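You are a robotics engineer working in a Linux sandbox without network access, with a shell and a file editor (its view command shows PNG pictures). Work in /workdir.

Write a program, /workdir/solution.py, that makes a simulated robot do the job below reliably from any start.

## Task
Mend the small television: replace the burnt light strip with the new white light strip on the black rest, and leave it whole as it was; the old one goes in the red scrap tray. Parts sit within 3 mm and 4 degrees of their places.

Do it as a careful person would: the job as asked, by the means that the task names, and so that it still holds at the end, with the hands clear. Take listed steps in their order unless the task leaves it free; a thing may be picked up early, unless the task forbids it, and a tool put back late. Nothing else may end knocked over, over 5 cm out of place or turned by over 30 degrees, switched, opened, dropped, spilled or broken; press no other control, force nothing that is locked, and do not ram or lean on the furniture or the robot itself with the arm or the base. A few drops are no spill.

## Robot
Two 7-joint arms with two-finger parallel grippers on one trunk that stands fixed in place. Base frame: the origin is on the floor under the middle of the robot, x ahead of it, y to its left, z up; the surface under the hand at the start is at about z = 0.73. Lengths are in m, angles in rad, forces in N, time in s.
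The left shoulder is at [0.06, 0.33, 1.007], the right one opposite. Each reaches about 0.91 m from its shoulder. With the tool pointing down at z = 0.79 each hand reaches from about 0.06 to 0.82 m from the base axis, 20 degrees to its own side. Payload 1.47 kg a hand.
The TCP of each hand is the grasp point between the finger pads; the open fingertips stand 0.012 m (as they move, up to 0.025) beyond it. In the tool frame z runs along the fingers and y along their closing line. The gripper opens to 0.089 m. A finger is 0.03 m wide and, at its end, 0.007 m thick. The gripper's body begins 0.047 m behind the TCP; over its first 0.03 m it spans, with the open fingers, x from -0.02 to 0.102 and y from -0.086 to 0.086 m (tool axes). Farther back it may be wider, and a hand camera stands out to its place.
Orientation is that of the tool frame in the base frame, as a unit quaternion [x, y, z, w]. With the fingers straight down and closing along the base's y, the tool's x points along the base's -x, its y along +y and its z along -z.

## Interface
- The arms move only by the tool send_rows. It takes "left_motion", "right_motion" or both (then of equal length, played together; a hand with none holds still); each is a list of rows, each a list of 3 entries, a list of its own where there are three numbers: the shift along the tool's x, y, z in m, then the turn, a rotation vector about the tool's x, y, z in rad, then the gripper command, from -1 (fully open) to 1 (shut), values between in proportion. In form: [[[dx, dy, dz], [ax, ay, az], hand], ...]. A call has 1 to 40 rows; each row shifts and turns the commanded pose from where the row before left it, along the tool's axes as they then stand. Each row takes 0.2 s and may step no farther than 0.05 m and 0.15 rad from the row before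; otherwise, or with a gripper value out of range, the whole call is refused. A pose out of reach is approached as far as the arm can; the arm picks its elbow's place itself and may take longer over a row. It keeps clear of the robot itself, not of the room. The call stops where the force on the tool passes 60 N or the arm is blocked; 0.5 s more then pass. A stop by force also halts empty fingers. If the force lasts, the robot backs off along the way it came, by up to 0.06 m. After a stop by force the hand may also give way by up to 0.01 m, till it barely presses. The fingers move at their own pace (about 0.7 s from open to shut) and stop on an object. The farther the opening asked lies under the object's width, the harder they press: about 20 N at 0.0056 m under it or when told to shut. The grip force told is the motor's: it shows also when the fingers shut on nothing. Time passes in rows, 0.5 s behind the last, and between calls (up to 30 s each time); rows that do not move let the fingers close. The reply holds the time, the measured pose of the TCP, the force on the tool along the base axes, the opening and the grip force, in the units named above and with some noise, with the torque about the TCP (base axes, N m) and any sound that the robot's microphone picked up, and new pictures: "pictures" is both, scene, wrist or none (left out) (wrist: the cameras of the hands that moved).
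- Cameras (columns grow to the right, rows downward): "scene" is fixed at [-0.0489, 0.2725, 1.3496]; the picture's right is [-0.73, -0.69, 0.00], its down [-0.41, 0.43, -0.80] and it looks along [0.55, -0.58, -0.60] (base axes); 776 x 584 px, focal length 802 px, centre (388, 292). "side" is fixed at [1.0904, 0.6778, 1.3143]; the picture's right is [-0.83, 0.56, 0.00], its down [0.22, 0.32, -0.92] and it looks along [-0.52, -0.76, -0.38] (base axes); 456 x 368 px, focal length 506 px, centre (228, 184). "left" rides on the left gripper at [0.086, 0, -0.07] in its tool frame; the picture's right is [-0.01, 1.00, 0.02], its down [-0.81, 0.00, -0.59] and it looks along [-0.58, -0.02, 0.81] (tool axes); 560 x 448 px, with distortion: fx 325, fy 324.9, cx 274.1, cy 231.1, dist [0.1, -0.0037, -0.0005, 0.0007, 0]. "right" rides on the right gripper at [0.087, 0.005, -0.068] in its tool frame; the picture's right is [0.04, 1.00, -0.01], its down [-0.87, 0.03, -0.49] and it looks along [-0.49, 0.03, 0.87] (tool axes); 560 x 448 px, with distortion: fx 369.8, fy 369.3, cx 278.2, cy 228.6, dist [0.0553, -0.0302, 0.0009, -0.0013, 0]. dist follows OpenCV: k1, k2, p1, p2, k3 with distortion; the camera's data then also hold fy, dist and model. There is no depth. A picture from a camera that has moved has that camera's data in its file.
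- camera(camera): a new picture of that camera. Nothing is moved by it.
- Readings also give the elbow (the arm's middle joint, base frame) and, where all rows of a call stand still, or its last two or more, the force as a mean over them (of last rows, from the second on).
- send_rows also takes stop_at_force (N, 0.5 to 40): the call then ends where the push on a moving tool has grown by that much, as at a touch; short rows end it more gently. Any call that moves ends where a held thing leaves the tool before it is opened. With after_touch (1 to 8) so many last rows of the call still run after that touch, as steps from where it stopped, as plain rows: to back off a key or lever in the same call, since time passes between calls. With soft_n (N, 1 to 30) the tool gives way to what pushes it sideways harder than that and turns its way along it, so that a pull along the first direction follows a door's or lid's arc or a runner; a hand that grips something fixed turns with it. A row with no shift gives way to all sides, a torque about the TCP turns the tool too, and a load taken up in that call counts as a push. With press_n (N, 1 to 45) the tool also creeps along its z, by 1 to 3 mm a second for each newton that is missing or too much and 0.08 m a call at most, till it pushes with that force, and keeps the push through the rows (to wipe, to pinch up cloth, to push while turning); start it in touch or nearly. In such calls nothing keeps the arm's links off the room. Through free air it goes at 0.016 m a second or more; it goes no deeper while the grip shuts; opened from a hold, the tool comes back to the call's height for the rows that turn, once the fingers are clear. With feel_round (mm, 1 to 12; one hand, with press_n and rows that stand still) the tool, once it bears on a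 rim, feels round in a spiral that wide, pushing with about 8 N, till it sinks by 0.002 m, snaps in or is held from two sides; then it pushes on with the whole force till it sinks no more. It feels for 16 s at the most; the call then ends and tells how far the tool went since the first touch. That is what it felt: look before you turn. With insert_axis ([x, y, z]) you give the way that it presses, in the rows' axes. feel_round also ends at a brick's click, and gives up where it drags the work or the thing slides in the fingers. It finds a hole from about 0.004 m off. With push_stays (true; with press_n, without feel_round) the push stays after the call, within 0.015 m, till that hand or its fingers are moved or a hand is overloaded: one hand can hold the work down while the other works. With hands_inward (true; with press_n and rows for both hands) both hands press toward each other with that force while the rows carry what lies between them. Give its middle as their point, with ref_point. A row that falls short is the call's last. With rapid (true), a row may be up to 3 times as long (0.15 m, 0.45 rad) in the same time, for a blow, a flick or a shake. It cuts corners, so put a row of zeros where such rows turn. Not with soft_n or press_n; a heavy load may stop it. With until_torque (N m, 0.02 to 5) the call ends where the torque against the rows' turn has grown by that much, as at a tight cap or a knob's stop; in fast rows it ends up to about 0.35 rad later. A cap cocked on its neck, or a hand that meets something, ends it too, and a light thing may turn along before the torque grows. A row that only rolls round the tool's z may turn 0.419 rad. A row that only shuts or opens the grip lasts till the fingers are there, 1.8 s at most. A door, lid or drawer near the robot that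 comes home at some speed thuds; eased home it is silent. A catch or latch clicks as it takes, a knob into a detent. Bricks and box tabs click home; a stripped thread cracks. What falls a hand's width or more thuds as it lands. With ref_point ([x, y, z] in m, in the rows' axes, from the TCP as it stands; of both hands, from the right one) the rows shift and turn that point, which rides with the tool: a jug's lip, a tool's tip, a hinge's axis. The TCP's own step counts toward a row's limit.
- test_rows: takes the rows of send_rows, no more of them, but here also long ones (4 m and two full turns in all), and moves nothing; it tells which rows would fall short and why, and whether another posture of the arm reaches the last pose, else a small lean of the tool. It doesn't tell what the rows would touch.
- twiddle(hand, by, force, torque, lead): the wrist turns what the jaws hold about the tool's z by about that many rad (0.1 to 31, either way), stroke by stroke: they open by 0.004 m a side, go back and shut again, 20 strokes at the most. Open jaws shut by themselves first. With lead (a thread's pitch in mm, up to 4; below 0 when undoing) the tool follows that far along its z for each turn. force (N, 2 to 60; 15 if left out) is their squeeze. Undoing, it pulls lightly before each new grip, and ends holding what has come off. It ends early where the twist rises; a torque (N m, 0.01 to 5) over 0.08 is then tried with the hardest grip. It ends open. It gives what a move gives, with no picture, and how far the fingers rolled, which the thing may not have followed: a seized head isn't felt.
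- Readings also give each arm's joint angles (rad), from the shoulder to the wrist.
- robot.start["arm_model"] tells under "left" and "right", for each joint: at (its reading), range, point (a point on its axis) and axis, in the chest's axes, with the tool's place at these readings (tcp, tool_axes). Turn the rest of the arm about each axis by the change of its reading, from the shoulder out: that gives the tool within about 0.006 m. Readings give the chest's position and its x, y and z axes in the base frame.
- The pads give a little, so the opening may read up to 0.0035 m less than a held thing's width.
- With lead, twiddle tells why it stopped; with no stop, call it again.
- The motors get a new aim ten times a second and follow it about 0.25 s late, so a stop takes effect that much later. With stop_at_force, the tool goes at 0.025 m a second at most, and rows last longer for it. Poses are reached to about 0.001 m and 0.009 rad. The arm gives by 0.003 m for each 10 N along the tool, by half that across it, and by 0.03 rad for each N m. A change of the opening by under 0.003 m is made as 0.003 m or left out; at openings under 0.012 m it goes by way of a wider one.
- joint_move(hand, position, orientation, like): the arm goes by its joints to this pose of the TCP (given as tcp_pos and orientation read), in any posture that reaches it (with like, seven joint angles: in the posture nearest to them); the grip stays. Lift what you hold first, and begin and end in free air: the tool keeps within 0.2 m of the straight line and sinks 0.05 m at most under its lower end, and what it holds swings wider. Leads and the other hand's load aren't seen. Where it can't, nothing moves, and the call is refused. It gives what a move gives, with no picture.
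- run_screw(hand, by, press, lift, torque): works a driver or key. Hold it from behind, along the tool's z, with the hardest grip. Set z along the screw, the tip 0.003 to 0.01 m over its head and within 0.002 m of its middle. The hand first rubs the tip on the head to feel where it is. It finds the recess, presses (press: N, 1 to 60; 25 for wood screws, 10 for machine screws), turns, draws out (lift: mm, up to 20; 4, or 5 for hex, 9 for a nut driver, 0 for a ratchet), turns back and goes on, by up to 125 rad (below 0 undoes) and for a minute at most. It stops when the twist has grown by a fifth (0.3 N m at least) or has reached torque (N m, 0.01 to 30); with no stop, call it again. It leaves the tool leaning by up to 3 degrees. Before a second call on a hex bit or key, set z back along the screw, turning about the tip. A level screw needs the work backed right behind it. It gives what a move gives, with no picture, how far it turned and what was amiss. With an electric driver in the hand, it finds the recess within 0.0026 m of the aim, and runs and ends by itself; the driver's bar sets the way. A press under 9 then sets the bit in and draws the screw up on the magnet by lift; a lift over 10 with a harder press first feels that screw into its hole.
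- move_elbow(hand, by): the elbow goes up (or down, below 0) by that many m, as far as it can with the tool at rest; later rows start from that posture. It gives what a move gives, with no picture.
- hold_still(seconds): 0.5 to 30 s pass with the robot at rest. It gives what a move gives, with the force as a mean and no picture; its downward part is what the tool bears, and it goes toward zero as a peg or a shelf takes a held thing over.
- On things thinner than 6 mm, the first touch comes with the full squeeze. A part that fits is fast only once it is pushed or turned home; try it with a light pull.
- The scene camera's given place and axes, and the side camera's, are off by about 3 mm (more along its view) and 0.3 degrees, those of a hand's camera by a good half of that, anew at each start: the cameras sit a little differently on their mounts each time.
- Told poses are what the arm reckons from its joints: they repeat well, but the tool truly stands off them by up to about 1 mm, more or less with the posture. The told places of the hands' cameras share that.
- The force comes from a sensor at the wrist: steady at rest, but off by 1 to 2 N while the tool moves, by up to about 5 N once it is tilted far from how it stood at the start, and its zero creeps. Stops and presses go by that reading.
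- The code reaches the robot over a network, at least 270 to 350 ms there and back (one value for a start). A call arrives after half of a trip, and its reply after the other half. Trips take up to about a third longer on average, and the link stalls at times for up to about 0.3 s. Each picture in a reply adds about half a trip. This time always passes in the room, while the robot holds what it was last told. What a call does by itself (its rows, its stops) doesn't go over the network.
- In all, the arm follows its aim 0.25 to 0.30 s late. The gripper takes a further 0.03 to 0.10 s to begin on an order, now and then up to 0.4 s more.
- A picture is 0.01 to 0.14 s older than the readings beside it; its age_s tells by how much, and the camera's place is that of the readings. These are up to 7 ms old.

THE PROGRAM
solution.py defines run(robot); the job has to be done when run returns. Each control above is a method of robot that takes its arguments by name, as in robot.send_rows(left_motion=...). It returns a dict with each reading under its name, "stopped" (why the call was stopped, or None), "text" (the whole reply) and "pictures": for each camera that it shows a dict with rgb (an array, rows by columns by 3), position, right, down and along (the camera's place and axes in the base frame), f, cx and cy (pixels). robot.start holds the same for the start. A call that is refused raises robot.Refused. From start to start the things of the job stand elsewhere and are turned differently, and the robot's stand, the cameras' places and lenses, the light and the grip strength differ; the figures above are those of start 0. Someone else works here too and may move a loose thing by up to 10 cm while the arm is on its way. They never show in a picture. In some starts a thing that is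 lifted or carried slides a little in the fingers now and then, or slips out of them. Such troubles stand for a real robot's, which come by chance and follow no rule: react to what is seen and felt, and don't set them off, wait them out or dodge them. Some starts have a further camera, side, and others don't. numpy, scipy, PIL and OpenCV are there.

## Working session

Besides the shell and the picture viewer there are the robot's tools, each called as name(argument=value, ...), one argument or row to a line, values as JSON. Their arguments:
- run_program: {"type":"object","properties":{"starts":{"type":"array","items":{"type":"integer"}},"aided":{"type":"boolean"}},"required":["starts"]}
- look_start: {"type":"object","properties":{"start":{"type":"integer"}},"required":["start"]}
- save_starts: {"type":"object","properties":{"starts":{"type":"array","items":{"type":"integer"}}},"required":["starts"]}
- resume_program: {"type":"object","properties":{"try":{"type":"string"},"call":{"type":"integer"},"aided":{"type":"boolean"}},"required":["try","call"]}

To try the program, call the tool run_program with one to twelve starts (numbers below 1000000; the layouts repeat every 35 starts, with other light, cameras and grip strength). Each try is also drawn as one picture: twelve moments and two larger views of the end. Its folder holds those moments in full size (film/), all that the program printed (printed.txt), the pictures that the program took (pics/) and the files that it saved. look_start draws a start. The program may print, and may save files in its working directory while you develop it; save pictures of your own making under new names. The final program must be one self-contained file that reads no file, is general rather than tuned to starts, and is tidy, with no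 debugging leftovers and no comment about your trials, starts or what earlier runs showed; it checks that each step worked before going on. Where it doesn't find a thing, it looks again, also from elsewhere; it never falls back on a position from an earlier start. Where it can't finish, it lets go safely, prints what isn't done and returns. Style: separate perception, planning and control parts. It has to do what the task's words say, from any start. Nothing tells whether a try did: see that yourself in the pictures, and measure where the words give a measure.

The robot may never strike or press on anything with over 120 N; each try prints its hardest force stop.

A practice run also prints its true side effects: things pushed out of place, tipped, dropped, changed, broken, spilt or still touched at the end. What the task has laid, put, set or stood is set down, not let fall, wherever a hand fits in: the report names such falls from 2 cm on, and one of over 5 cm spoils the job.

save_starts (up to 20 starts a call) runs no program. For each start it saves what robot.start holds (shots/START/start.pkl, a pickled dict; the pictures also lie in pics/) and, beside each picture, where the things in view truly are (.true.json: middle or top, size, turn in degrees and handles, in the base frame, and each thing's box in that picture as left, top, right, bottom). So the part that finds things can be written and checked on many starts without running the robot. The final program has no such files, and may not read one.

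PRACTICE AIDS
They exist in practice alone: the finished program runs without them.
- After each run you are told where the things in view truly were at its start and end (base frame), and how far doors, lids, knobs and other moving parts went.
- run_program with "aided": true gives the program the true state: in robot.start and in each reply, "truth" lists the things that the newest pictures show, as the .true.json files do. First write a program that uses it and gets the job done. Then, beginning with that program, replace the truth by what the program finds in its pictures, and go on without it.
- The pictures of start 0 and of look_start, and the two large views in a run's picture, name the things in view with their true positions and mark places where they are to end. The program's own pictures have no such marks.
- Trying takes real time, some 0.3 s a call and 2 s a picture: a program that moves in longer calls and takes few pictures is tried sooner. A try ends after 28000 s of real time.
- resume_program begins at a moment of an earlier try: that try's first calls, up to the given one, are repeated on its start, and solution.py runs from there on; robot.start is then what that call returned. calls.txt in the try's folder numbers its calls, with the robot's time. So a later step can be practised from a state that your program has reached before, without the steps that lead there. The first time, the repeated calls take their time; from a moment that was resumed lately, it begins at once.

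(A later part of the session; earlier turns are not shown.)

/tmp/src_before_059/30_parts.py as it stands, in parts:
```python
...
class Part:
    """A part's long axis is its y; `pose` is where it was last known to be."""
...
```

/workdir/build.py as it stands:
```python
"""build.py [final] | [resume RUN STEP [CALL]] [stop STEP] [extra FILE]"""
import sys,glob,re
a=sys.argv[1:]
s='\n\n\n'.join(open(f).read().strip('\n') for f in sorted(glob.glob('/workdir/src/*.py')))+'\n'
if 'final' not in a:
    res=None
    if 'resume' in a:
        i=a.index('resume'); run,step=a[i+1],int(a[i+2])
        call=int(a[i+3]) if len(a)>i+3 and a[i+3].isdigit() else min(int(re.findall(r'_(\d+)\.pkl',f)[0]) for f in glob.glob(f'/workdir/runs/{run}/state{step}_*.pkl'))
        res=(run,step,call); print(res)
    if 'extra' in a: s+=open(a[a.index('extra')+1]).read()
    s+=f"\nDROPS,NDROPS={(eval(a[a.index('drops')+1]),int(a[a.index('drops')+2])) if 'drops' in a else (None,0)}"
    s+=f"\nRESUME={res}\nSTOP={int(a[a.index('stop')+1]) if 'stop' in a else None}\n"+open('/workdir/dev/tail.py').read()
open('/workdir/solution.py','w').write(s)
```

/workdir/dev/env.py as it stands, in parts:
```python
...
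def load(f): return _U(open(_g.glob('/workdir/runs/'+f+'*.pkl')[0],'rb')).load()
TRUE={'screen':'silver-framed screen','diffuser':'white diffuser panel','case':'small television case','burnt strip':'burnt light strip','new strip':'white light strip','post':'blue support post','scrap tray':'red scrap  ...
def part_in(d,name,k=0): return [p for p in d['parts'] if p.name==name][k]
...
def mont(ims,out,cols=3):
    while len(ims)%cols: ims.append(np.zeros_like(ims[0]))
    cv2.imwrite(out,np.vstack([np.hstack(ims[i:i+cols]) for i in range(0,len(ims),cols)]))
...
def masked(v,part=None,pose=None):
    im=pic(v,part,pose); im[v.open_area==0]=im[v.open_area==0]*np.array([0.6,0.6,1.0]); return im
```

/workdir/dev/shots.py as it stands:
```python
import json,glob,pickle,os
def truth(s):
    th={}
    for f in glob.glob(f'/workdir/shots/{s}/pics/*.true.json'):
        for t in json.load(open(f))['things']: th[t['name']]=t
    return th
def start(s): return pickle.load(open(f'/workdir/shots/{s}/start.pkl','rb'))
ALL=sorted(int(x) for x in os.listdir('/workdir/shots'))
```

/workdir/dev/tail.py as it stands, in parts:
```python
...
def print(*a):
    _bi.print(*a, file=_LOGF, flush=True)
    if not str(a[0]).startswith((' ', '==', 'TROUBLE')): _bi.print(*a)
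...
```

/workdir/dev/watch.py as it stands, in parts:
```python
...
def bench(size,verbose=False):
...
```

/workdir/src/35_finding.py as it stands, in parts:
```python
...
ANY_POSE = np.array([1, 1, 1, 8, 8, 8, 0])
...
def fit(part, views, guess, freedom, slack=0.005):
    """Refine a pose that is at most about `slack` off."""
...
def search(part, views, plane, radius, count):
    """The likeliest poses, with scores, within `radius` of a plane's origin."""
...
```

```bash
cd /workdir; f(){ sed -n "/== step $2 /,/== step $3 /p" runs/067_start$1/log.txt | grep -v "send_\|joint" | awk '/ look /{printf "%s ",$1; next}{print}' | head -$4 | cut -c1-150; }; f 724 12 13 16; echo; f 89 12 13 14; echo; f 784 12 13 48; echo; f 780 11 12 60
```

```text
== step 12 put back the screen: call 272 t592 cpu 31
278      saw diffuser [0.6932 0.1847 0.7758] [33.5 -0.  -0. ] size 0.9692 n156 1.00 moved [-0.5 -3.2 -1.8] ERR [-1.8 -2.3  1.6] 0.5
279      saw screen [0.5642 0.3848 0.7558] [122.4  -0.4   0. ] size 0.9692 n95 1.00 moved [1.8 1.1 1.9] ERR [1.2 0.7 1.7] 0.4
285      MISSED screen [0.691  0.1845 0.8308] [34.   0.4  0. ] size 0.9692 n82 0.52 moved [-2.5 -0.5  1.4] ERR [-1.9 -1.4  0.8] 0.0
     MISSED screen [0.6912 0.1853 0.8297] [34.   0.2  0.2] size 0.9692 n84 0.53 moved [-2.1  0.5  6.3] ERR [-1.7 -0.6 -0.3] -0.0
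     MISSED screen [0.6975 0.1971 0.817 ] [35.5 -3.6  1.7] size 0.9692 n88 0.56 moved [-1.8 -4.7  9.7] ERR [  3.6  10.9 -13. ] 1.5
     MISSED screen [0.691  0.1845 0.8308] [34.   0.4  0. ] size 0.9692 n82 0.52 moved [-2.5 -0.5  1.4] ERR [-1.9 -1.4  0.8] 0.0
     MISSED screen [0.6912 0.1853 0.8297] [34.   0.2  0.2] size 0.9692 n84 0.53 moved [-2.1  0.5  6.3] ERR [-1.7 -0.6 -0.3] -0.0
     MISSED screen [0.6975 0.1971 0.817 ] [35.5 -3.6  1.7] size 0.9692 n88 0.56 moved [-1.8 -4.7  9.7] ERR [  3.6  10.9 -13. ] 1.5
     short screen -0.2
291      saw screen [0.5649 0.3849 0.7562] [122.6  -0.5   0.2] size 0.9692 n95 1.00 moved [ 0.7 -0.   2.6] ERR [1.9 0.7 2.1] -0.4
TROUBLE put back the screen -> the screen doesn't show where it should be
Couldn't put back the screen: the screen doesn't show where it should be.
== step 12 put back the screen: call 294 t642 cpu 33
297      saw diffuser [0.6935 0.1877 0.778 ] [33.5 -0.1 -0.1] size 0.9692 n256 1.00 moved [0.3 3.  2.2] ERR [-1.5  0.7  3.8] 0.5
298      saw screen [0.5644 0.3849 0.7554] [122.6   0.8   0.3] size 0.9692 n121 1.00 moved [-0.5  0.  -0.8] ERR [1.2 1.  1.3] -0.4

== step 12 put back the screen: call 195 t418 cpu 33
201      saw diffuser [0.6803 0.1355 0.7886] [17.1  0.1  0. ] size 1.0275 n233 1.00 moved [-0.2 -0.5  0. ] ERR [ 0.3  3.5 -2.1] 0.1
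202      saw screen [0.5597 0.4227 0.769 ] [18.1 -0.8 -0.2] size 1.0275 n114 1.00 moved [0.2 3.  2.3] ERR [0.6 2.6 0.1] 0.1
208      MISSED screen [0.6815 0.1299 0.8408] [17.7  0.4 -3. ] size 1.0275 n65 0.31 moved [ 0.9 -5.7 -2.4] ERR [ 1.9 -3.8  2.9] 0.7
     MISSED screen [0.6807 0.1368 0.8364] [17.1 -3.4  0.4] size 1.0275 n131 0.69 moved [ 0.2  1.3 -0.3] ERR [-0.2  3.6 -1.5] 0.1
     MISSED screen [0.6792 0.135  0.8403] [17.9 -4.4  1.5] size 1.0275 n139 0.72 moved [ 0.6  1.6 -2.2] ERR [-2.   2.   2.4] 0.9
     MISSED screen [0.6815 0.1299 0.8408] [17.7  0.4 -3. ] size 1.0275 n65 0.31 moved [ 0.9 -5.7 -2.4] ERR [ 1.9 -3.8  2.9] 0.7
     MISSED screen [0.6807 0.1368 0.8364] [17.1 -3.4  0.4] size 1.0275 n131 0.69 moved [ 0.2  1.3 -0.3] ERR [-0.2  3.6 -1.5] 0.1
     MISSED screen [0.6792 0.135  0.8403] [17.9 -4.4  1.5] size 1.0275 n139 0.72 moved [ 0.6  1.6 -2.2] ERR [-2.   2.   2.4] 0.9
     short screen 6.2
214      saw screen [0.5594 0.4231 0.7687] [18.5 -0.9 -0.2] size 1.0275 n126 1.00 moved [-0.7  0.4  0. ] ERR [ 0.1  3.  -0.2] 0.5
TROUBLE put back the screen -> the screen doesn't show where it should be
Couldn't put back the screen: the screen doesn't show where it should be.
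== step 12 put back the screen: call 216 t465 cpu 36

== step 12 put back the screen: call 218 t530 cpu 26
224      saw diffuser [ 0.7469 -0.1572  0.7793] [-10.1   0.   -0.1] size 1.0025 n172 1.00 moved [ 0.1  0.2 -0.2] ERR [-0.1 -2.3 -0.2] -0.1
225      saw screen [ 0.7042 -0.4058  0.7592] [81.9 -0.4 -0. ] size 1.0025 n105 0.99 moved [ 0.5 -0.8  1.1] ERR [0.2 0.  0.7] -0.1
231      saw screen [ 0.7456 -0.1585  0.836 ] [-9.9  0.3  0.6] size 1.0025 n136 0.91 moved [-0.7 -1.2  2. ] ERR [-0.3 -1.3  0.5] 0.1
233      saw screen [ 0.7459 -0.1566  0.8176] [-10.   -0.3   0. ] size 1.0025 n120 0.76 moved [-0.7  0.4  1.4] ERR [-1.2 -1.6  2. ] -0.0
235      saw screen [ 0.7468 -0.1572  0.8124] [-10.   -0.4  -0. ] size 1.0025 n120 0.78 moved [0.2 0.2 0.3] ERR [-0.3 -1.2  1.8] -0.0
     short screen 4.6
240      saw screen [ 0.7475 -0.1572  0.816 ] [-10.2  -0.4  -0.1] size 1.0025 n121 0.79 moved [-1.1  0.4  0.7] ERR [-1.6 -0.2  2.5] -0.2
242      saw screen [ 0.7486 -0.1574  0.8138] [-10.2  -0.2  -0.5] size 1.0025 n116 0.73 moved [-0.2  0.3  1. ] ERR [-1.5 -0.5  3.3] -0.2
     short screen 23.5
247      saw screen [ 0.7452 -0.1579  0.82  ] [-10.2  -0.7  -0.8] size 1.0025 n118 0.73 moved [ 0.3 -0.9 -0.9] ERR [-1.  -1.1  3.5] -0.2
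249      saw screen [ 0.7441 -0.156   0.8188] [-10.4  -0.4   0.2] size 1.0025 n120 0.74 moved [-0.8  0.6  0.4] ERR [-2.   0.   4.2] -0.4
     short screen 8.3
254      saw screen [ 0.7466 -0.1544  0.8217] [-9.9 -0.2 -0.2] size 1.0025 n122 0.76 moved [-0.2  0.7  1. ] ERR [-2.5 -0.5  5.2] -0.9
256      saw screen [ 0.7468 -0.1553  0.8189] [-10.   -0.4  -0.4] size 1.0025 n119 0.73 moved [-0.5  0.1  0.7] ERR [-2.4 -0.3  6.3] -1.0
     short screen 26.1
261      saw screen [ 0.7472 -0.1596  0.8226] [-10.1  -0.6  -0.4] size 1.0025 n122 0.76 moved [ 0.6  0.  -1.4] ERR [-2.   0.3  6.1] -0.1
263      saw screen [ 0.7462 -0.159   0.8212] [-10.2  -0.3  -0.2] size 1.0025 n122 0.77 moved [-0.6  0.3  0.7] ERR [-2.9  0.   6.7] -0.2
     short screen 10.9
268      saw screen [ 0.7493 -0.1567  0.8231] [-10.2  -0.2   0.3] size 1.0025 n124 0.78 moved [ 0.2 -0.9 -0.4] ERR [-2.8  0.4  6.6] -0.2
270      saw screen [ 0.7499 -0.1549  0.821 ] [-9.6  0.4  0.1] size 1.0025 n122 0.76 moved [ 0.7  0.1 -0. ] ERR [-3.   0.1  5.5] -0.6
     short screen 28.5
275      saw screen [ 0.7447 -0.1585  0.8255] [-10.    0.3   0. ] size 1.0025 n122 0.78 moved [ 0.3  0.1 -0.6] ERR [-2.2 -0.5  5. ] -0.0
277      saw screen [ 0.7442 -0.1582  0.8241] [-10.1  -0.1  -0.1] size 1.0025 n121 0.77 moved [-0.3  0.6  1. ] ERR [-2.9 -0.3  5.5] -0.1
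     short screen 10.7
282      saw screen [ 0.7485 -0.161   0.8247] [-10.    0.8   0.3] size 1.0025 n127 0.84 moved [-0.  -0.8 -1.1] ERR [-2.3 -0.   4.1] -1.0
284      saw screen [ 0.749  -0.1596  0.8235] [-9.9  0.1 -0.4] size 1.0025 n127 0.82 moved [ 0.4 -0.5  0. ] ERR [-2.  -0.7  5. ] -0.9
     short screen 25.3
289      saw screen [ 0.7457 -0.1549  0.8258] [-9.9 -0.   0.1] size 1.0025 n123 0.77 moved [ 0.3 -0.1 -0.2] ERR [-1.3 -0.9  4.2] 0.1
291      saw screen [ 0.7456 -0.155   0.8231] [-9.9  0.  -0.1] size 1.0025 n121 0.76 moved [0.1 0.  0.3] ERR [-1.4 -1.1  4.5] 0.1
     short screen 25.5
296      saw screen [ 0.7471 -0.1573  0.8254] [-10.4  -0.2   0.1] size 1.0025 n126 0.80 moved [-0.1  0.2 -0.6] ERR [-2.  -1.3  3.8] -0.4
298      saw screen [ 0.7469 -0.1568  0.8229] [-9.8 -0.  -0.3] size 1.0025 n122 0.77 moved [ 0.1 -0.1  0.1] ERR [-1.2 -0.9  4.4] -0.8
     short screen 25.5
     short screen 5.8
307      saw screen [ 0.7032 -0.4039  0.7593] [82.7 -0.1 -0.2] size 1.0025 n123 1.00 moved [-1.2  1.9  1.1] ERR [-1.7  1.1  0.8] 0.7
TROUBLE put back the screen -> the screen doesn't go into its seat
Couldn't put back the screen: the screen doesn't go into its seat.
== step 12 put back the screen: call 310 t668 cpu 29
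314      saw diffuser [ 0.7481 -0.1605  0.7799] [-9.4 -0.  -0.1] size 1.0025 n287 0.97 moved [ 1.2 -3.3  0.6] ERR [ 1.1 -0.5  0.4] -0.4
315      saw screen [ 0.7041 -0.4043  0.7593] [82.7 -0.4 -0.1] size 1.0025 n105 0.99 moved [ 0.9 -0.4 -0. ] ERR [-0.9  0.6  0.7] 0.7
321      saw screen [ 0.7486 -0.1611  0.8358] [-9.3  0.4  0.5] size 1.0025 n148 0.70 moved [ 0.2 -0.7  1.6] ERR [-0.3 -1.   1.3] -0.3
323      saw screen [ 0.7497 -0.162   0.8157] [-9.8  0.3 -0.3] size 1.0025 n156 0.78 moved [ 1.7 -1.1 -0.1] ERR [ 1.8 -1.1  0.1] 0.2
325      saw screen [ 0.7484 -0.1612  0.8134] [-9.8  0.1 -0.2] size 1.0025 n161 0.79 moved [-0.  -0.2  0.1] ERR [ 2.4 -1.3 -0.1] 0.2
     short screen 1.9
330      saw screen [ 0.748  -0.1604  0.7923] [-9.2  0.  -0.2] size 1.0025 n230 0.89 moved [-0.1 -0.  -0.5] ERR [ 2.  -0.5 -0.2] -0.2
334      saw screen [ 0.7457 -0.1601  0.7916] [-8.9  0.  -0. ] size 1.0025 n152 0.99 moved [-2.4  0.4  0.7] ERR [-0.2 -0.1 -0.9] 0.1
END call 347 t736 cpu 31

== step 11 put back the diffuser: call 181 t390 cpu 27
185      saw case [ 0.656  -0.0494  0.7627] [-2.  0. -0.] size 1.0403 n172 0.73 moved [-0.5 -0.3  0.1] ERR [-1.   0.6  0.9] -0.0
186      saw diffuser [0.6251 0.275  0.7705] [-4.  -0.4 -0.1] size 1.0403 n127 1.00 moved [ 0.9  3.9 -1. ] ERR [0.  1.  0.6] 0.0
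192      MISSED diffuser [ 0.6555 -0.0498  0.8109] [-2.3 -0.6  0.3] size 1.0403 n122 0.58 moved [-0.6 -0.7  5.1] ERR [-0.6 -0.8  4.1] -0.3
     MISSED diffuser [ 0.6546 -0.0489  0.8013] [-1.6 -2.  -2.9] size 1.0403 n87 0.48 moved [-1.3  0.2  1.7] ERR [-1.7 -0.4 -5.6] 0.4
     MISSED diffuser [ 0.6554 -0.0501  0.8116] [-2.2 -0.9  0.3] size 1.0403 n126 0.63 moved [-0. -0.  0.] ERR [-0.7 -1.   4.8] -0.2
     MISSED diffuser [ 0.6555 -0.0498  0.8109] [-2.3 -0.6  0.3] size 1.0403 n122 0.58 moved [-0.6 -0.7  5.1] ERR [-0.6 -0.8  4.1] -0.3
     MISSED diffuser [ 0.6546 -0.0489  0.8013] [-1.6 -2.  -2.9] size 1.0403 n87 0.48 moved [-1.3  0.2  1.7] ERR [-1.7 -0.4 -5.6] 0.4
     MISSED diffuser [ 0.6554 -0.0501  0.8116] [-2.2 -0.9  0.3] size 1.0403 n126 0.63 moved [-0. -0.  0.] ERR [-0.7 -1.   4.8] -0.2
     short diffuser -0.0
198      saw diffuser [0.6253 0.2764 0.7706] [-4.3 -0.5 -0.2] size 1.0403 n124 1.00 moved [0.1 1.9 1.8] ERR [0.2 1.4 0.8] -0.3
TROUBLE put back the diffuser -> the diffuser doesn't show where it should be
Couldn't put back the diffuser: the diffuser doesn't show where it should be.
== step 11 put back the diffuser: call 201 t438 cpu 30
205      saw case [ 0.656  -0.0502  0.7654] [-2.  0. -0.] size 1.0403 n179 0.73 moved [ 0.  -0.8  2.7] ERR [-1.  -0.2  3.6] -0.0
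206      saw diffuser [0.6247 0.2744 0.7708] [-4.3 -0.6 -0.3] size 1.0403 n102 1.00 moved [-0.6 -2.   0.2] ERR [-0.4 -0.7  1. ] -0.3
212      saw diffuser [ 0.6561 -0.0492  0.8166] [-1.8  0.3  0.7] size 1.0403 n121 1.00 moved [-0.1  0.7  8.6] ERR [0.2 0.9 7.8] 0.2
214      saw diffuser [ 0.6559 -0.0505  0.792 ] [-1.8  0.1  0.7] size 1.0403 n121 1.00 moved [ 0.1 -0.3  1.9] ERR [-0.   0.6 10.1] 0.2
216      saw diffuser [ 0.6559 -0.0506  0.7869] [-1.7 -0.2  0.3] size 1.0403 n121 1.00 moved [-0.  -0.2 -0.2] ERR [-0.1  0.4 10.1] 0.3
     short diffuser 7.4
221      saw diffuser [ 0.6574 -0.0508  0.7923] [-2.1 -0.   0.1] size 1.0403 n120 1.00 moved [-0.5 -0.5  0.1] ERR [0.4 0.2 9.5] -0.1
223      saw diffuser [ 0.6579 -0.05    0.7895] [-2.1 -0.1  0.1] size 1.0403 n119 1.00 moved [-0.1 -0.  -0.1] ERR [-0.1 -0.   9.6] -0.1
     short diffuser 7.3
228      saw diffuser [ 0.6542 -0.0503  0.7911] [-2.2 -0.2  0.1] size 1.0403 n120 1.00 moved [ 0.3 -0.1 -0.9] ERR [0.2 0.7 9.3] -0.2
230      saw diffuser [ 0.6542 -0.0497  0.7896] [-1.8  0.1  0.3] size 1.0403 n120 1.00 moved [ 0.   0.2 -0.2] ERR [0.2 0.3 9.8] 0.2
     short diffuser 6.9
235      saw diffuser [ 0.6557 -0.0491  0.7915] [-2.2 -0.4 -0.2] size 1.0403 n119 1.00 moved [-0.2 -0.6 -1. ] ERR [-0.4 -0.1  9.7] -0.2
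237      saw diffuser [ 0.6566 -0.0483  0.7901] [-2.2 -0.1 -0.1] size 1.0403 n119 1.00 moved [ 0.3 -0.   0.4] ERR [-0.4  0.7  9.3] -0.2
     short diffuser 6.5
242      saw diffuser [ 0.6562 -0.0523  0.7925] [-2.  -0.1  0.4] size 1.0403 n120 1.00 moved [0.3 0.3 0. ] ERR [0.2 0.7 9.6] 0.0
244      saw diffuser [ 0.6558 -0.0525  0.7882] [-2.  -0.1  0.1] size 1.0403 n120 1.00 moved [-0.2 -0.6 -1.1] ERR [-0.2  0.5  8.3] 0.0
     short diffuser 5.6
249      saw diffuser [ 0.6583 -0.0473  0.7929] [-1.8 -0.1 -0.1] size 1.0403 n119 1.00 moved [0.2 0.7 0.1] ERR [0.3 0.7 9. ] 0.2
251      saw diffuser [ 0.6574 -0.0481  0.7901] [-1.9 -0.1 -0.1] size 1.0403 n119 1.00 moved [-0.4 -0.2  1. ] ERR [ 0.4 -0.2  9.3] 0.1
     short diffuser 6.6
256      saw diffuser [ 0.6538 -0.0524  0.7917] [-2.1  0.   0.2] size 1.0403 n121 1.00 moved [-0.  -0.  -0.7] ERR [-0.2  0.7  9.9] -0.1
258      saw diffuser [ 0.6539 -0.0523  0.7893] [-2.3  0.  -0. ] size 1.0403 n119 1.00 moved [-0.1 -0.4 -0.2] ERR [-0.1  0.7  9.5] -0.3
     short diffuser 7.2
263      saw diffuser [ 0.658  -0.0513  0.7922] [-1.9 -0.   0. ] size 1.0403 n120 1.00 moved [ 0.1  0.4 -0.1] ERR [0.  0.7 9.3] 0.1
265      saw diffuser [ 0.6577 -0.0525  0.7896] [-1.9 -0.1  0.1] size 1.0403 n119 1.00 moved [-0.  0. -0.] ERR [-0.3  0.6  9.7] 0.1
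     short diffuser 7.3
270      saw diffuser [ 0.6539 -0.0475  0.793 ] [-1.9  0.1 -0.2] size 1.0403 n119 1.00 moved [-0.1  0.4  0.1] ERR [-0.1  0.5  9.1] 0.1
272      saw diffuser [ 0.6539 -0.0485  0.7898] [-2.4  0.1  0.2] size 1.0403 n120 1.00 moved [-0.3 -0.   0.2] ERR [-0.1  0.5  8.9] 0.6
     short diffuser 6.3
277      saw diffuser [ 0.6564 -0.0511  0.7921] [-2.1 -0.1 -0.1] size 1.0403 n119 1.00 moved [ 0.3 -0.8 -0. ] ERR [ 0.4 -0.1  9.2] -0.1
279      saw diffuser [ 0.6561 -0.0495  0.7901] [-2.1 -0.  -0. ] size 1.0403 n120 1.00 moved [0.1 0.2 0.9] ERR [ 0.1  0.5 10.3] -0.1
     short diffuser 7.4
     short diffuser 12.4
     short diffuser 11.4
TROUBLE put back the diffuser -> something lies where the diffuser is to go
Couldn't put back the diffuser: something lies where the diffuser is to go.
     short diffuser 38.1
== step 11 put back the diffuser: call 291 t568 cpu 32
294      saw case [ 0.6558 -0.0497  0.7668] [-2.2  0.  -0. ] size 1.0403 n176 0.73 moved [-0.3  0.4  1.4] ERR [-0.2 -0.7  5. ] -0.2
295      saw diffuser [0.6241 0.2718 0.7737] [-4.5 -0.2 -0.2] size 1.0403 n106 1.00 moved [-0.3 -2.7 -5.6] ERR [-1.  -3.2  3.8] -0.5
300      saw diffuser [ 0.6566 -0.0459  0.8185] [-2.   0.3  0.3] size 1.0403 n117 1.00 moved [0.3 3.7 9.3] ERR [0.7 0.2 8.7] 0.0
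302      saw diffuser [ 0.6567 -0.0495  0.793 ] [-1.9  0.2  0.5] size 1.0403 n118 1.00 moved [ 0.7 -0.   1.3] ERR [ 0.7  0.6 10.2] 0.1
304      saw diffuser [ 0.656  -0.0505  0.7874] [-2.4 -0.2  0.1] size 1.0403 n117 1.00 moved [ 0.3 -0.5 -0.8] ERR [-0.1  0.5  8.5] -0.4
     short diffuser 3.6
309      saw diffuser [ 0.6578 -0.0498  0.791 ] [-2.2 -0.1 -0.2] size 1.0403 n116 1.00 moved [-0.1 -0.1 -0.6] ERR [-0.2  0.1  8.2] -0.2
```

```bash
cd /workdir; cat > dev/scale.py <<'E'
exec(open('/workdir/dev/env.py').read())
import re
Part.pose=None
rows=[]
for d in sorted(_g.glob('/workdir/runs/0[4-9]*_start*/')):
    fs=sorted(_g.glob(d+'state2_*.pkl'),key=lambda f:int(re.search(r'_(\d+).pkl',f)[1])); vs=sorted(_g.glob(d+'v*.pkl'))
    if not fs or not vs or int(d.split('/')[-2][:3])<46: continue
    try: w=load(fs[0][14:-4]); v=load(vs[0][14:-4])
    except Exception: continue
    t=[t for t in v['truth'] or [] if t['name']=='small television case']
    if not t: continue
    t=t[0]; true=t['size'][0]/0.258
    rows.append((d.split('/')[-2],100*(w.bench.case.scale/true-1),1000*(w.bench.table-t['foot_top_z'][0]) if 'foot_top_z' in t else 1000*(w.bench.table-(t['centre'][2]-t['size'][2]/2))))
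e=np.array([r[1:] for r in rows]); print(len(rows),e.mean(0),e.std(0),np.corrcoef(e.T)[0,1])
print([(r[0],round(r[1],1),round(r[2],1)) for r in rows if abs(r[1])>0.9])
E
python dev/scale.py;  sed -n '1,/== step 3 /p' runs/067_start780/log.txt | head -40 | cut -c1-160
```

```text
72 [ 0.1993 -0.7714] [0.5352 2.2583] -0.892267716817567
[('053_start710', np.float64(1.6), np.float64(-6.0)), ('065_start710', np.float64(1.9), np.float64(-7.6)), ('065_start89', np.float64(0.9), np.float64(-3.2)), ('066_start710', np.float64(1.6), np.float64(-6.2)), ('067_start710', np.float64(1.6), np.float64(-6.2))]
== step 0 find the television: call 0 t0 cpu 0
     saw screen [ 0.6601 -0.0428  0.79  ] [-3.4  0.  -0. ] size 1.0424 n210 1.00 moved [-0.5 -3.3  0. ] 
     saw screen [ 0.6546 -0.0475  0.79  ] [-3.4  0.  -0. ] size 1.0267 n199 0.96 moved [-2.2  0.7 -0. ] 
     saw screen [ 0.6538 -0.0426  0.79  ] [-3.5  0.   0. ] size 1.0274 n137 1.00 moved [ 0.7 -5.7  0. ] 
     saw screen [ 0.6572 -0.0468  0.79  ] [-3.1 -0.   0. ] size 1.0419 n204 1.00 moved [0.4 1.3 0. ] 
  1 joint l t7 p[0.6229, 0.1086, 1.0637] F[-0.1, -0.2, -0.8] w0.0887 q3=0.02 q7=-1.35 
  2 look left
  3 send_ l6 t10 p[0.5187, 0.213, 1.1678] F[0.0, -0.3, -0.6] w0.0887 q3=-0.10 q7=-1.35 
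  4 look left
     saw screen [ 0.6563 -0.0429  0.79  ] [-3.5  0.  -0. ] size 1.0294 n196 0.96 moved [-1.8  1.7  0. ] ERR [-1.7  3.1  5.5] -0.5
     saw screen [ 0.6553 -0.0423  0.79  ] [-3.5  0.  -0. ] size 1.0290 n157 0.92 moved [ 1.9 -3.   0. ] ERR [-2.7  3.7  5.5] -0.5
     saw screen [ 0.6565 -0.0443  0.7856] [-3.5  0.   0. ] size 1.0403 n367 0.93 moved [-0.1  0.2  0.4] ERR [-1.5  1.7  0.5] -0.5
  5 look scene
== step 1 find the new strip and the scrap tray: call 5 t10 cpu 6
     saw new strip [0.4632 0.1195 0.738 ] [5.  0.4 0.3] size 1.0403 n435 0.96 moved [ 0. -0. -0.] ERR [0.2 1.5 1.9] -0.0
     saw scrap tray [ 0.4757 -0.2115  0.745 ] [5.1 0.  0. ] size 1.0338 n261 0.68 moved [0. 0. 0.] ERR [-2.3  2.5  0.6] 0.1
== step 2 take off the screen: call 5 t10 cpu 12
  6 send_ l2 t21 p[0.5191, 0.2126, 1.1676] F[0.03, -0.34, -0.52] w0.0000 q3=-0.10 q7=-1.35  [0.02, -0.03, 0.03]
  7 send_ l11 t24 p[0.6035, 0.2158, 0.8398] F[0.3, 0.0, -0.7] w0.0000 q3=-0.10 q7=-0.74  [-0.07, 0.03, -0.01]
  8 send_ r2 t26 p[0.4917, -0.2284, 0.9651] F[-0.19, 0.23, -0.13] w0.0359 q3=-0.83 q7=-2.83  [-0.03, -0.02, 0.01]
  9 joint r t33 p[0.5835, 0.0664, 0.8658] F[-0.3, 0.0, 0.0] w0.0359 q3=-0.02 q7=2.27  [0.0, -0.04, 0.0]
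  10 look right
     saw screen [ 0.6568 -0.047   0.7883] [-3.3 -0.   1.2] size 1.0403 n89 1.00 moved [ 0.3 -2.7  2.7] ERR [-1.2 -0.7  3.2] -0.3
  11 send_ r2 t36 p[0.5829, 0.0624, 0.8258] F[-0.2, 0.4, 0.9] w0.0359 q3=-0.02 q7=2.25  [-0.07, -0.04, 0.01]
  12 send_ r17 t40 p[0.5832, 0.0633, 0.8022] F[-0.3, 0.1, 1.4] w0.0359 q3=-0.02 q7=2.25  [-0.05, -0.02, 0.0]
  13 send_ r2 t41 p[0.5837, 0.0629, 0.8029] F[0.63, -0.07, 1.83] w0.0144 q3=-0.02 q7=2.25  [-0.15, 0.16, 0.05]
  14 send_ l1 t43 p[0.6022, 0.2137, 0.8418] F[0.5, -0.1, -0.7] w0.0000 q3=-0.11 q7=-0.73  [-0.03, 0.04, -0.05]
  15 send_ l7 t45 p[0.5971, 0.1226, 0.7599] F[0.7, 0.1, -0.7] w0.0000 q3=-0.00 q7=-0.79  [-0.06, 0.06, -0.06]
  16 send_ l14 t48 p[0.5969, 0.1175, 0.7603] F[0.0, 0.8, -0.6] w0.0000 q3=0.00 q7=-0.78 ['touch'] [-0.07, 0.01, -0.01]
  17 send_ l7 t50 p[0.5968, 0.1171, 0.7601] F[0.24, 1.72, 0.49] w0.0000 q3=0.00 q7=-0.78  [-0.07, 0.02, 0.0]
          r p[0.5833, 0.0624, 0.8042] F[0.95, -2.34, -7.72] w0.0144
  18 send_ l5 t52 p[0.597, 0.1172, 0.7589] F[-0.09, 3.44, 1.66] w0.0000 q3=0.00 q7=-0.78  [-0.07, 0.02, -0.03]
          r p[0.5831, 0.0623, 0.8049] F[1.36, -3.63, -9.7] w0.0144
  19 send_ l5 t54 p[0.5967, 0.1158, 0.7576] F[-0.52, 4.0, 1.47] w0.0000 q3=0.00 q7=-0.78  [-0.01, 0.02, 0.0]
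          r p[0.5833, 0.0636, 0.8079] F[1.42, -3.76, -10.28] w0.0144
  20 send_ l5 t56 p[0.5965, 0.1157, 0.7581] F[0.91, 3.59, -0.3] w0.0000 q3=0.00 q7=-0.78  [-0.02, 0.01, 0.0]
          r p[0.5833, 0.0636, 0.8084] F[0.57, -4.36, -8.23] w0.0144
  21 send_ l5 t58 p[0.5968, 0.1159, 0.7572] F[0.6, 5.23, -0.19] w0.0000 q3=0.00 q7=-0.78  [0.01, 0.05, -0.07]
          r p[0.5835, 0.064, 0.8076] F[-0.03, -4.89, -8.05] w0.0144
  22 send_ l5 t60 p[0.597, 0.1159, 0.7565] F[-0.56, 6.98, 0.44] w0.0000 q3=0.00 q7=-0.78  [-0.02, 0.01, -0.09]
```

```bash
cd /workdir && cat > /tmp/a.py <<'E'
exec(open('/workdir/dev/env.py').read())
ims=[]
for f,nm in (('780/v192','diffuser'),('780/v212','diffuser'),('780/v223','diffuser'),('724/v285','screen'),('89/v208','screen'),('784/v235','screen')):
    d=load(f'067_start{f}')
    p=part_in(d,nm); v=d['view']
    print(f,[(t['centre'],t.get('tilt'),t.get('foot_top_z')) for t in d['truth'] if t['name']==TRUE[nm]])
    s=fit(p,[v],p.pose,ANY_POSE,0.006)
    ims.append(masked(v,p,s.pose))
mont(ims,'/tmp/m.png')
E
python /tmp/a.py; sed -n '/^  206 /,/^  226 /p' runs/067_start780/log.txt | cut -c1-150;  sed -n '/== step 3 /,/== step 4/p' runs/067_start780/log.txt | head -14| cut -c1-150
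```

```text
780/v192 [([0.656, -0.049, 0.798], 0, [0.788, 0.808])]
780/v212 [([0.656, -0.05, 0.8], 0, [0.79, 0.809])]
780/v223 [([0.658, -0.05, 0.771], 1, [0.759, 0.783])]
724/v285 [([0.693, 0.186, 0.816], 0, [0.802, 0.831])]
89/v208 [([0.68, 0.133, 0.823], 3, [0.803, 0.842])]
784/v235 [([0.747, -0.156, 0.796], 0, [0.781, 0.812])]
  206 look left
     saw diffuser [0.6247 0.2744 0.7708] [-4.3 -0.6 -0.3] size 1.0403 n102 1.00 moved [-0.6 -2.   0.2] ERR [-0.4 -0.7  1. ] -0.3
  207 send_ l2 t450 p[0.5465, 0.2801, 0.8047] F[0.0, 0.2, -0.5] w0.0312 q3=0.01 q7=-1.55 
  208 send_ l16 t455 p[0.5462, 0.2802, 0.7841] F[0.0, 0.2, 0.5] w0.0312 q3=0.01 q7=-1.55 ['touch']
  209 send_ l1 t456 p[0.5463, 0.2805, 0.7849] F[0.1, 0.1, -0.2] w0.0312 q3=0.01 q7=-1.55 
  210 send_ l2 t458 p[0.5462, 0.2805, 0.7849] F[-0.07, 0.09, -0.06] w0.0091 q3=0.01 q7=-1.55 
  211 send_ l18 t462 p[0.5778, -0.0472, 0.8236] F[-0.4, 0.1, -3.0] w0.0091 q3=0.14 q7=-0.92 
  212 look right
     saw diffuser [ 0.6561 -0.0492  0.8166] [-1.8  0.3  0.7] size 1.0403 n121 1.00 moved [-0.1  0.7  8.6] ERR [0.2 0.9 7.8] 0.2
  213 send_ l4 t465 p[0.5773, -0.0479, 0.7972] F[-0.1, 0.0, -2.5] w0.0091 q3=0.14 q7=-0.92 
  214 look right
     saw diffuser [ 0.6559 -0.0505  0.792 ] [-1.8  0.1  0.7] size 1.0403 n121 1.00 moved [ 0.1 -0.3  1.9] ERR [-0.   0.6 10.1] 0.2
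  215 send_ l1 t467 p[0.5771, -0.048, 0.7926] F[-0.1, 0.3, -2.3] w0.0091 q3=0.15 q7=-0.92 
  216 look right
     saw diffuser [ 0.6559 -0.0506  0.7869] [-1.7 -0.2  0.3] size 1.0403 n121 1.00 moved [-0.  -0.2 -0.2] ERR [-0.1  0.4 10.1] 0.3
  217 send_ l1 t468 p[0.578, -0.0469, 0.7923] F[-0.4, 0.4, -1.8] w0.0091 q3=0.15 q7=-0.93 
  218 send_ l10 t470 p[0.5776, -0.0464, 0.7906] F[0.0, 0.1, -1.7] w0.0091 q3=0.14 q7=-0.93 ['touch']
     short diffuser 7.4
  219 send_ l2 t472 p[0.5779, -0.047, 0.7944] F[-0.4, 0.0, -2.9] w0.0091 q3=0.15 q7=-0.94 
  220 send_ l1 t473 p[0.5789, -0.0474, 0.7975] F[-0.1, 0.1, -3.0] w0.0091 q3=0.15 q7=-0.94 
  221 look right
     saw diffuser [ 0.6574 -0.0508  0.7923] [-2.1 -0.   0.1] size 1.0403 n120 1.00 moved [-0.5 -0.5  0.1] ERR [0.4 0.2 9.5] -0.1
  222 send_ l1 t474 p[0.5796, -0.0464, 0.7948] F[0.0, 0.0, -2.7] w0.0091 q3=0.15 q7=-0.94 
  223 look right
     saw diffuser [ 0.6579 -0.05    0.7895] [-2.1 -0.1  0.1] size 1.0403 n119 1.00 moved [-0.1 -0.  -0.1] ERR [-0.1 -0.   9.6] -0.1
  224 send_ l1 t476 p[0.5795, -0.0473, 0.7944] F[-1.1, 0.0, -2.4] w0.0091 q3=0.15 q7=-0.93 
  225 send_ l12 t478 p[0.5794, -0.0464, 0.7904] F[-0.9, 0.3, -1.5] w0.0091 q3=0.14 q7=-0.92 ['touch']
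     short diffuser 7.3
  226 send_ l2 t480 p[0.5794, -0.047, 0.7941] F[-0.1, 0.0, -2.9] w0.0091 q3=0.15 q7=-0.94 
== step 3 take off the diffuser: call 57 t137 cpu 18
  58 send_ l14 t142 p[0.5734, 0.2882, 0.9129] F[0.0, -0.1, 0.0] w0.0359 q3=-0.20 q7=0.13 
  59 look left
     saw screen [0.6245 0.2744 0.7522] [-3.6 -0.2  0. ] size 1.0403 n227 1.00 moved [-0.2  0.9 -0.8] ERR [-0.5 -0.5  0.1] -0.6
  60 send_ l2 t145 p[0.5733, 0.2883, 0.9126] F[0.12, 0.07, -0.2] w0.0308 q3=-0.20 q7=0.13 
  61 joint l t148 p[0.58, -0.0412, 0.8666] F[-0.1, 0.3, -0.3] w0.0308 q3=0.02 q7=-1.00 
  62 send_ l1 t149 p[0.5807, -0.0408, 0.8512] F[-0.2, 0.0, 0.1] w0.0308 q3=0.02 q7=-1.00 
  63 look left
     saw diffuser [ 0.6587 -0.0456  0.7778] [-3.3 -0.7  0.6] size 1.0403 n104 1.00 moved [-0.1 -0.7  3.6] ERR [-0.4 -0.5  1. ] -0.3
  64 send_ l2 t151 p[0.5806, -0.0408, 0.8123] F[0.5, 0.1, -0.1] w0.0308 q3=0.02 q7=-1.00 
  65 send_ l16 t155 p[0.5804, -0.0411, 0.7908] F[-0.2, 0.2, 0.8] w0.0308 q3=0.02 q7=-0.99 ['touch']
  66 send_ l1 t156 p[0.5804, -0.041, 0.7919] F[0.0, 0.3, -0.3] w0.0308 q3=0.02 q7=-0.99 
  67 send_ l2 t158 p[0.5804, -0.0411, 0.7918] F[-0.11, 0.16, -0.2] w0.0091 q3=0.02 q7=-0.99 
  68 send_ l17 t162 p[0.5459, 0.2797, 0.8125] F[0.3, 0.4, -2.7] w0.0091 q3=-0.06 q7=-1.54 
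```

View /tmp/m.png

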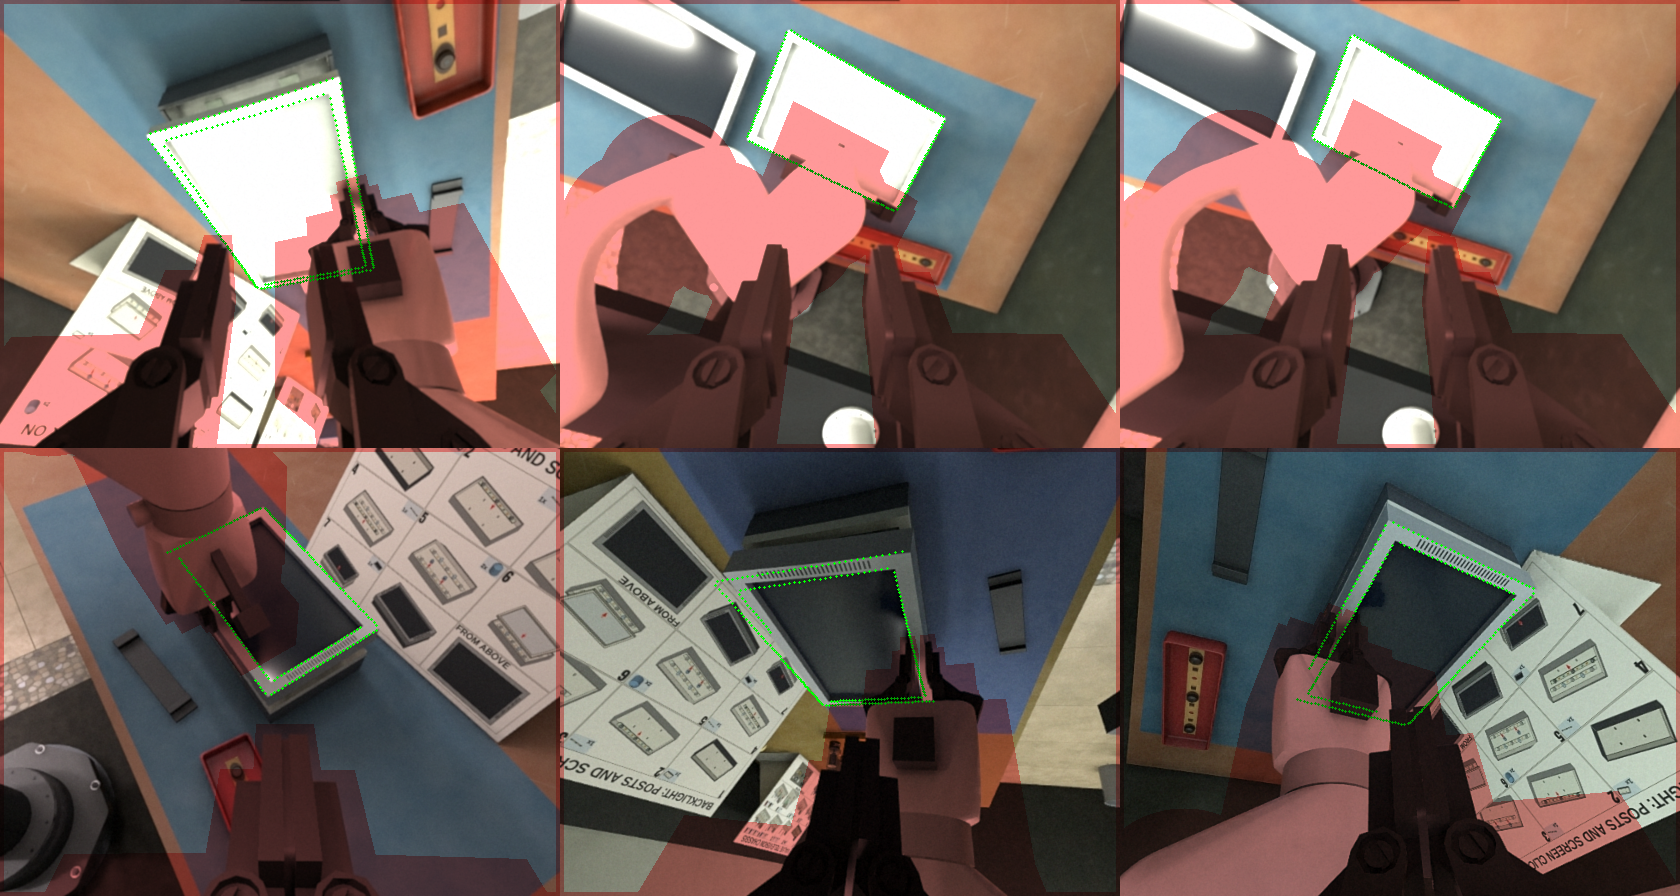

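```bash
cd /workdir && cat > dev/felt.py <<'E'
import glob,re,numpy as np
R={'diffuser':[],'screen':[]}
for f in sorted(glob.glob('/workdir/runs/0[4-9]*_start*/log.txt')):
    if int(f.split('/')[-2][:3])<46: continue
    step=None; z=None; first={}; err=None; base=None; prevw=1
    for l in open(f):
        m=re.match(r'== step (\d+)',l)
        if m: step=int(m[1]); base=None; err=None
        m=re.match(r'\s+\d+ \w+ +([lr])\d* t\d+ p\[.*?, .*?, (.*?)\].* w([\d.]+)',l)
        if m:
            z=float(m[2]); w=float(m[3])
            if step==2 and 0.011<w<0.017: first.setdefault('screen',z)
            if step==3 and 0.007<w<0.011: first.setdefault('diffuser',z)
        m=re.match(r'\s+saw (\w+) .*ERR \[(.*?)\]',l)
        if m and step in(11,12):
            e=float(m[2].split()[2])
            if base is None: base=e
            else: err=(m[1],e)
        m=re.match(r'\s+short (diffuser|screen) (.*)',l)
        if m and step in (11,12) and err and err[0]==m[1] and m[1] in first:
            R[m[1]].append((f.split('/')[-2],float(m[2]),float(m[2])-err[1]+base,1000*(z-first[m[1]]))); err=None
for k,v in R.items():
    a=np.array([x[1:] for x in v]); print(k,len(a))
    for lo,hi in ((-9,1),(1,2),(2,3),(3,4),(4,5),(5,7),(7,50)):
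        s=a[(a[:,1]>=lo)&(a[:,1]<hi)]
        if len(s): print(' true short',lo,hi,len(s),'seen',np.percentile(s[:,0],[0,10,50,90,100]).round(1),'felt',np.percentile(s[:,2],[0,10,50,90,100]).round(1))
E
python dev/felt.py
```

```text
diffuser 116
 true short -9 1 86 seen [-4.6 -0.3  1.   3.6  7.4] felt [-7.5 -3.1  0.1  1.   4.8]
 true short 1 2 18 seen [-0.1  0.2  4.8  7.3  7.8] felt [-3.6 -0.7  0.5  2.   4.6]
 true short 2 3 6 seen [3.9 4.4 6.8 7.9 8.1] felt [-0.5 -0.1  0.5  3.1  3.3]
 true short 4 5 1 seen [8.8 8.8 8.8 8.8 8.8] felt [3.4 3.4 3.4 3.4 3.4]
 true short 7 50 3 seen [-6.3 -5.   0.4  2.3  2.8] felt [-3.1 -2.7 -1.2  9.3 11.9]
screen 164
 true short -9 1 26 seen [-1.9 -0.7  0.6  1.4  1.7] felt [-33.7 -31.3   1.6   3.1   4. ]
 true short 1 2 42 seen [-1.9  0.3  1.   1.7 17.6] felt [-30.8   1.    1.5   2.1   4.9]
 true short 2 3 12 seen [-0.6 -0.1  1.8  4.1  4.6] felt [1.  1.  2.  3.  3.6]
 true short 3 4 9 seen [-0.2  1.4  5.4  8.5  9.4] felt [-31.2 -31.    1.8   2.5   3.3]
 true short 4 5 10 seen [ 5.5  5.7  7.5 10.7 10.9] felt [-32.8 -26.4   2.1   2.8   5.1]
 true short 5 7 11 seen [ 5.9  6.4  8.8 11.  11.6] felt [0.4 0.4 2.6 5.6 5.7]
 true short 7 50 54 seen [ 6.2 11.4 22.2 26.1 65.1] felt [ 0.2  2.6 17.1 19.3 21.8]
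```

```bash
cd /workdir && python build.py final && wc solution.py && python -c "import ast,sys;ast.parse(open('solution.py').read())" && grep -n -i -E "truth|debug|open\(|imwrite|pickle|TODO|start [0-9]|run [0-9]" solution.py | head -30; diff <(cat final_052.py) solution.py | wc
```

```text
  2268  13159 116673 solution.py
    301    1957   15910
```

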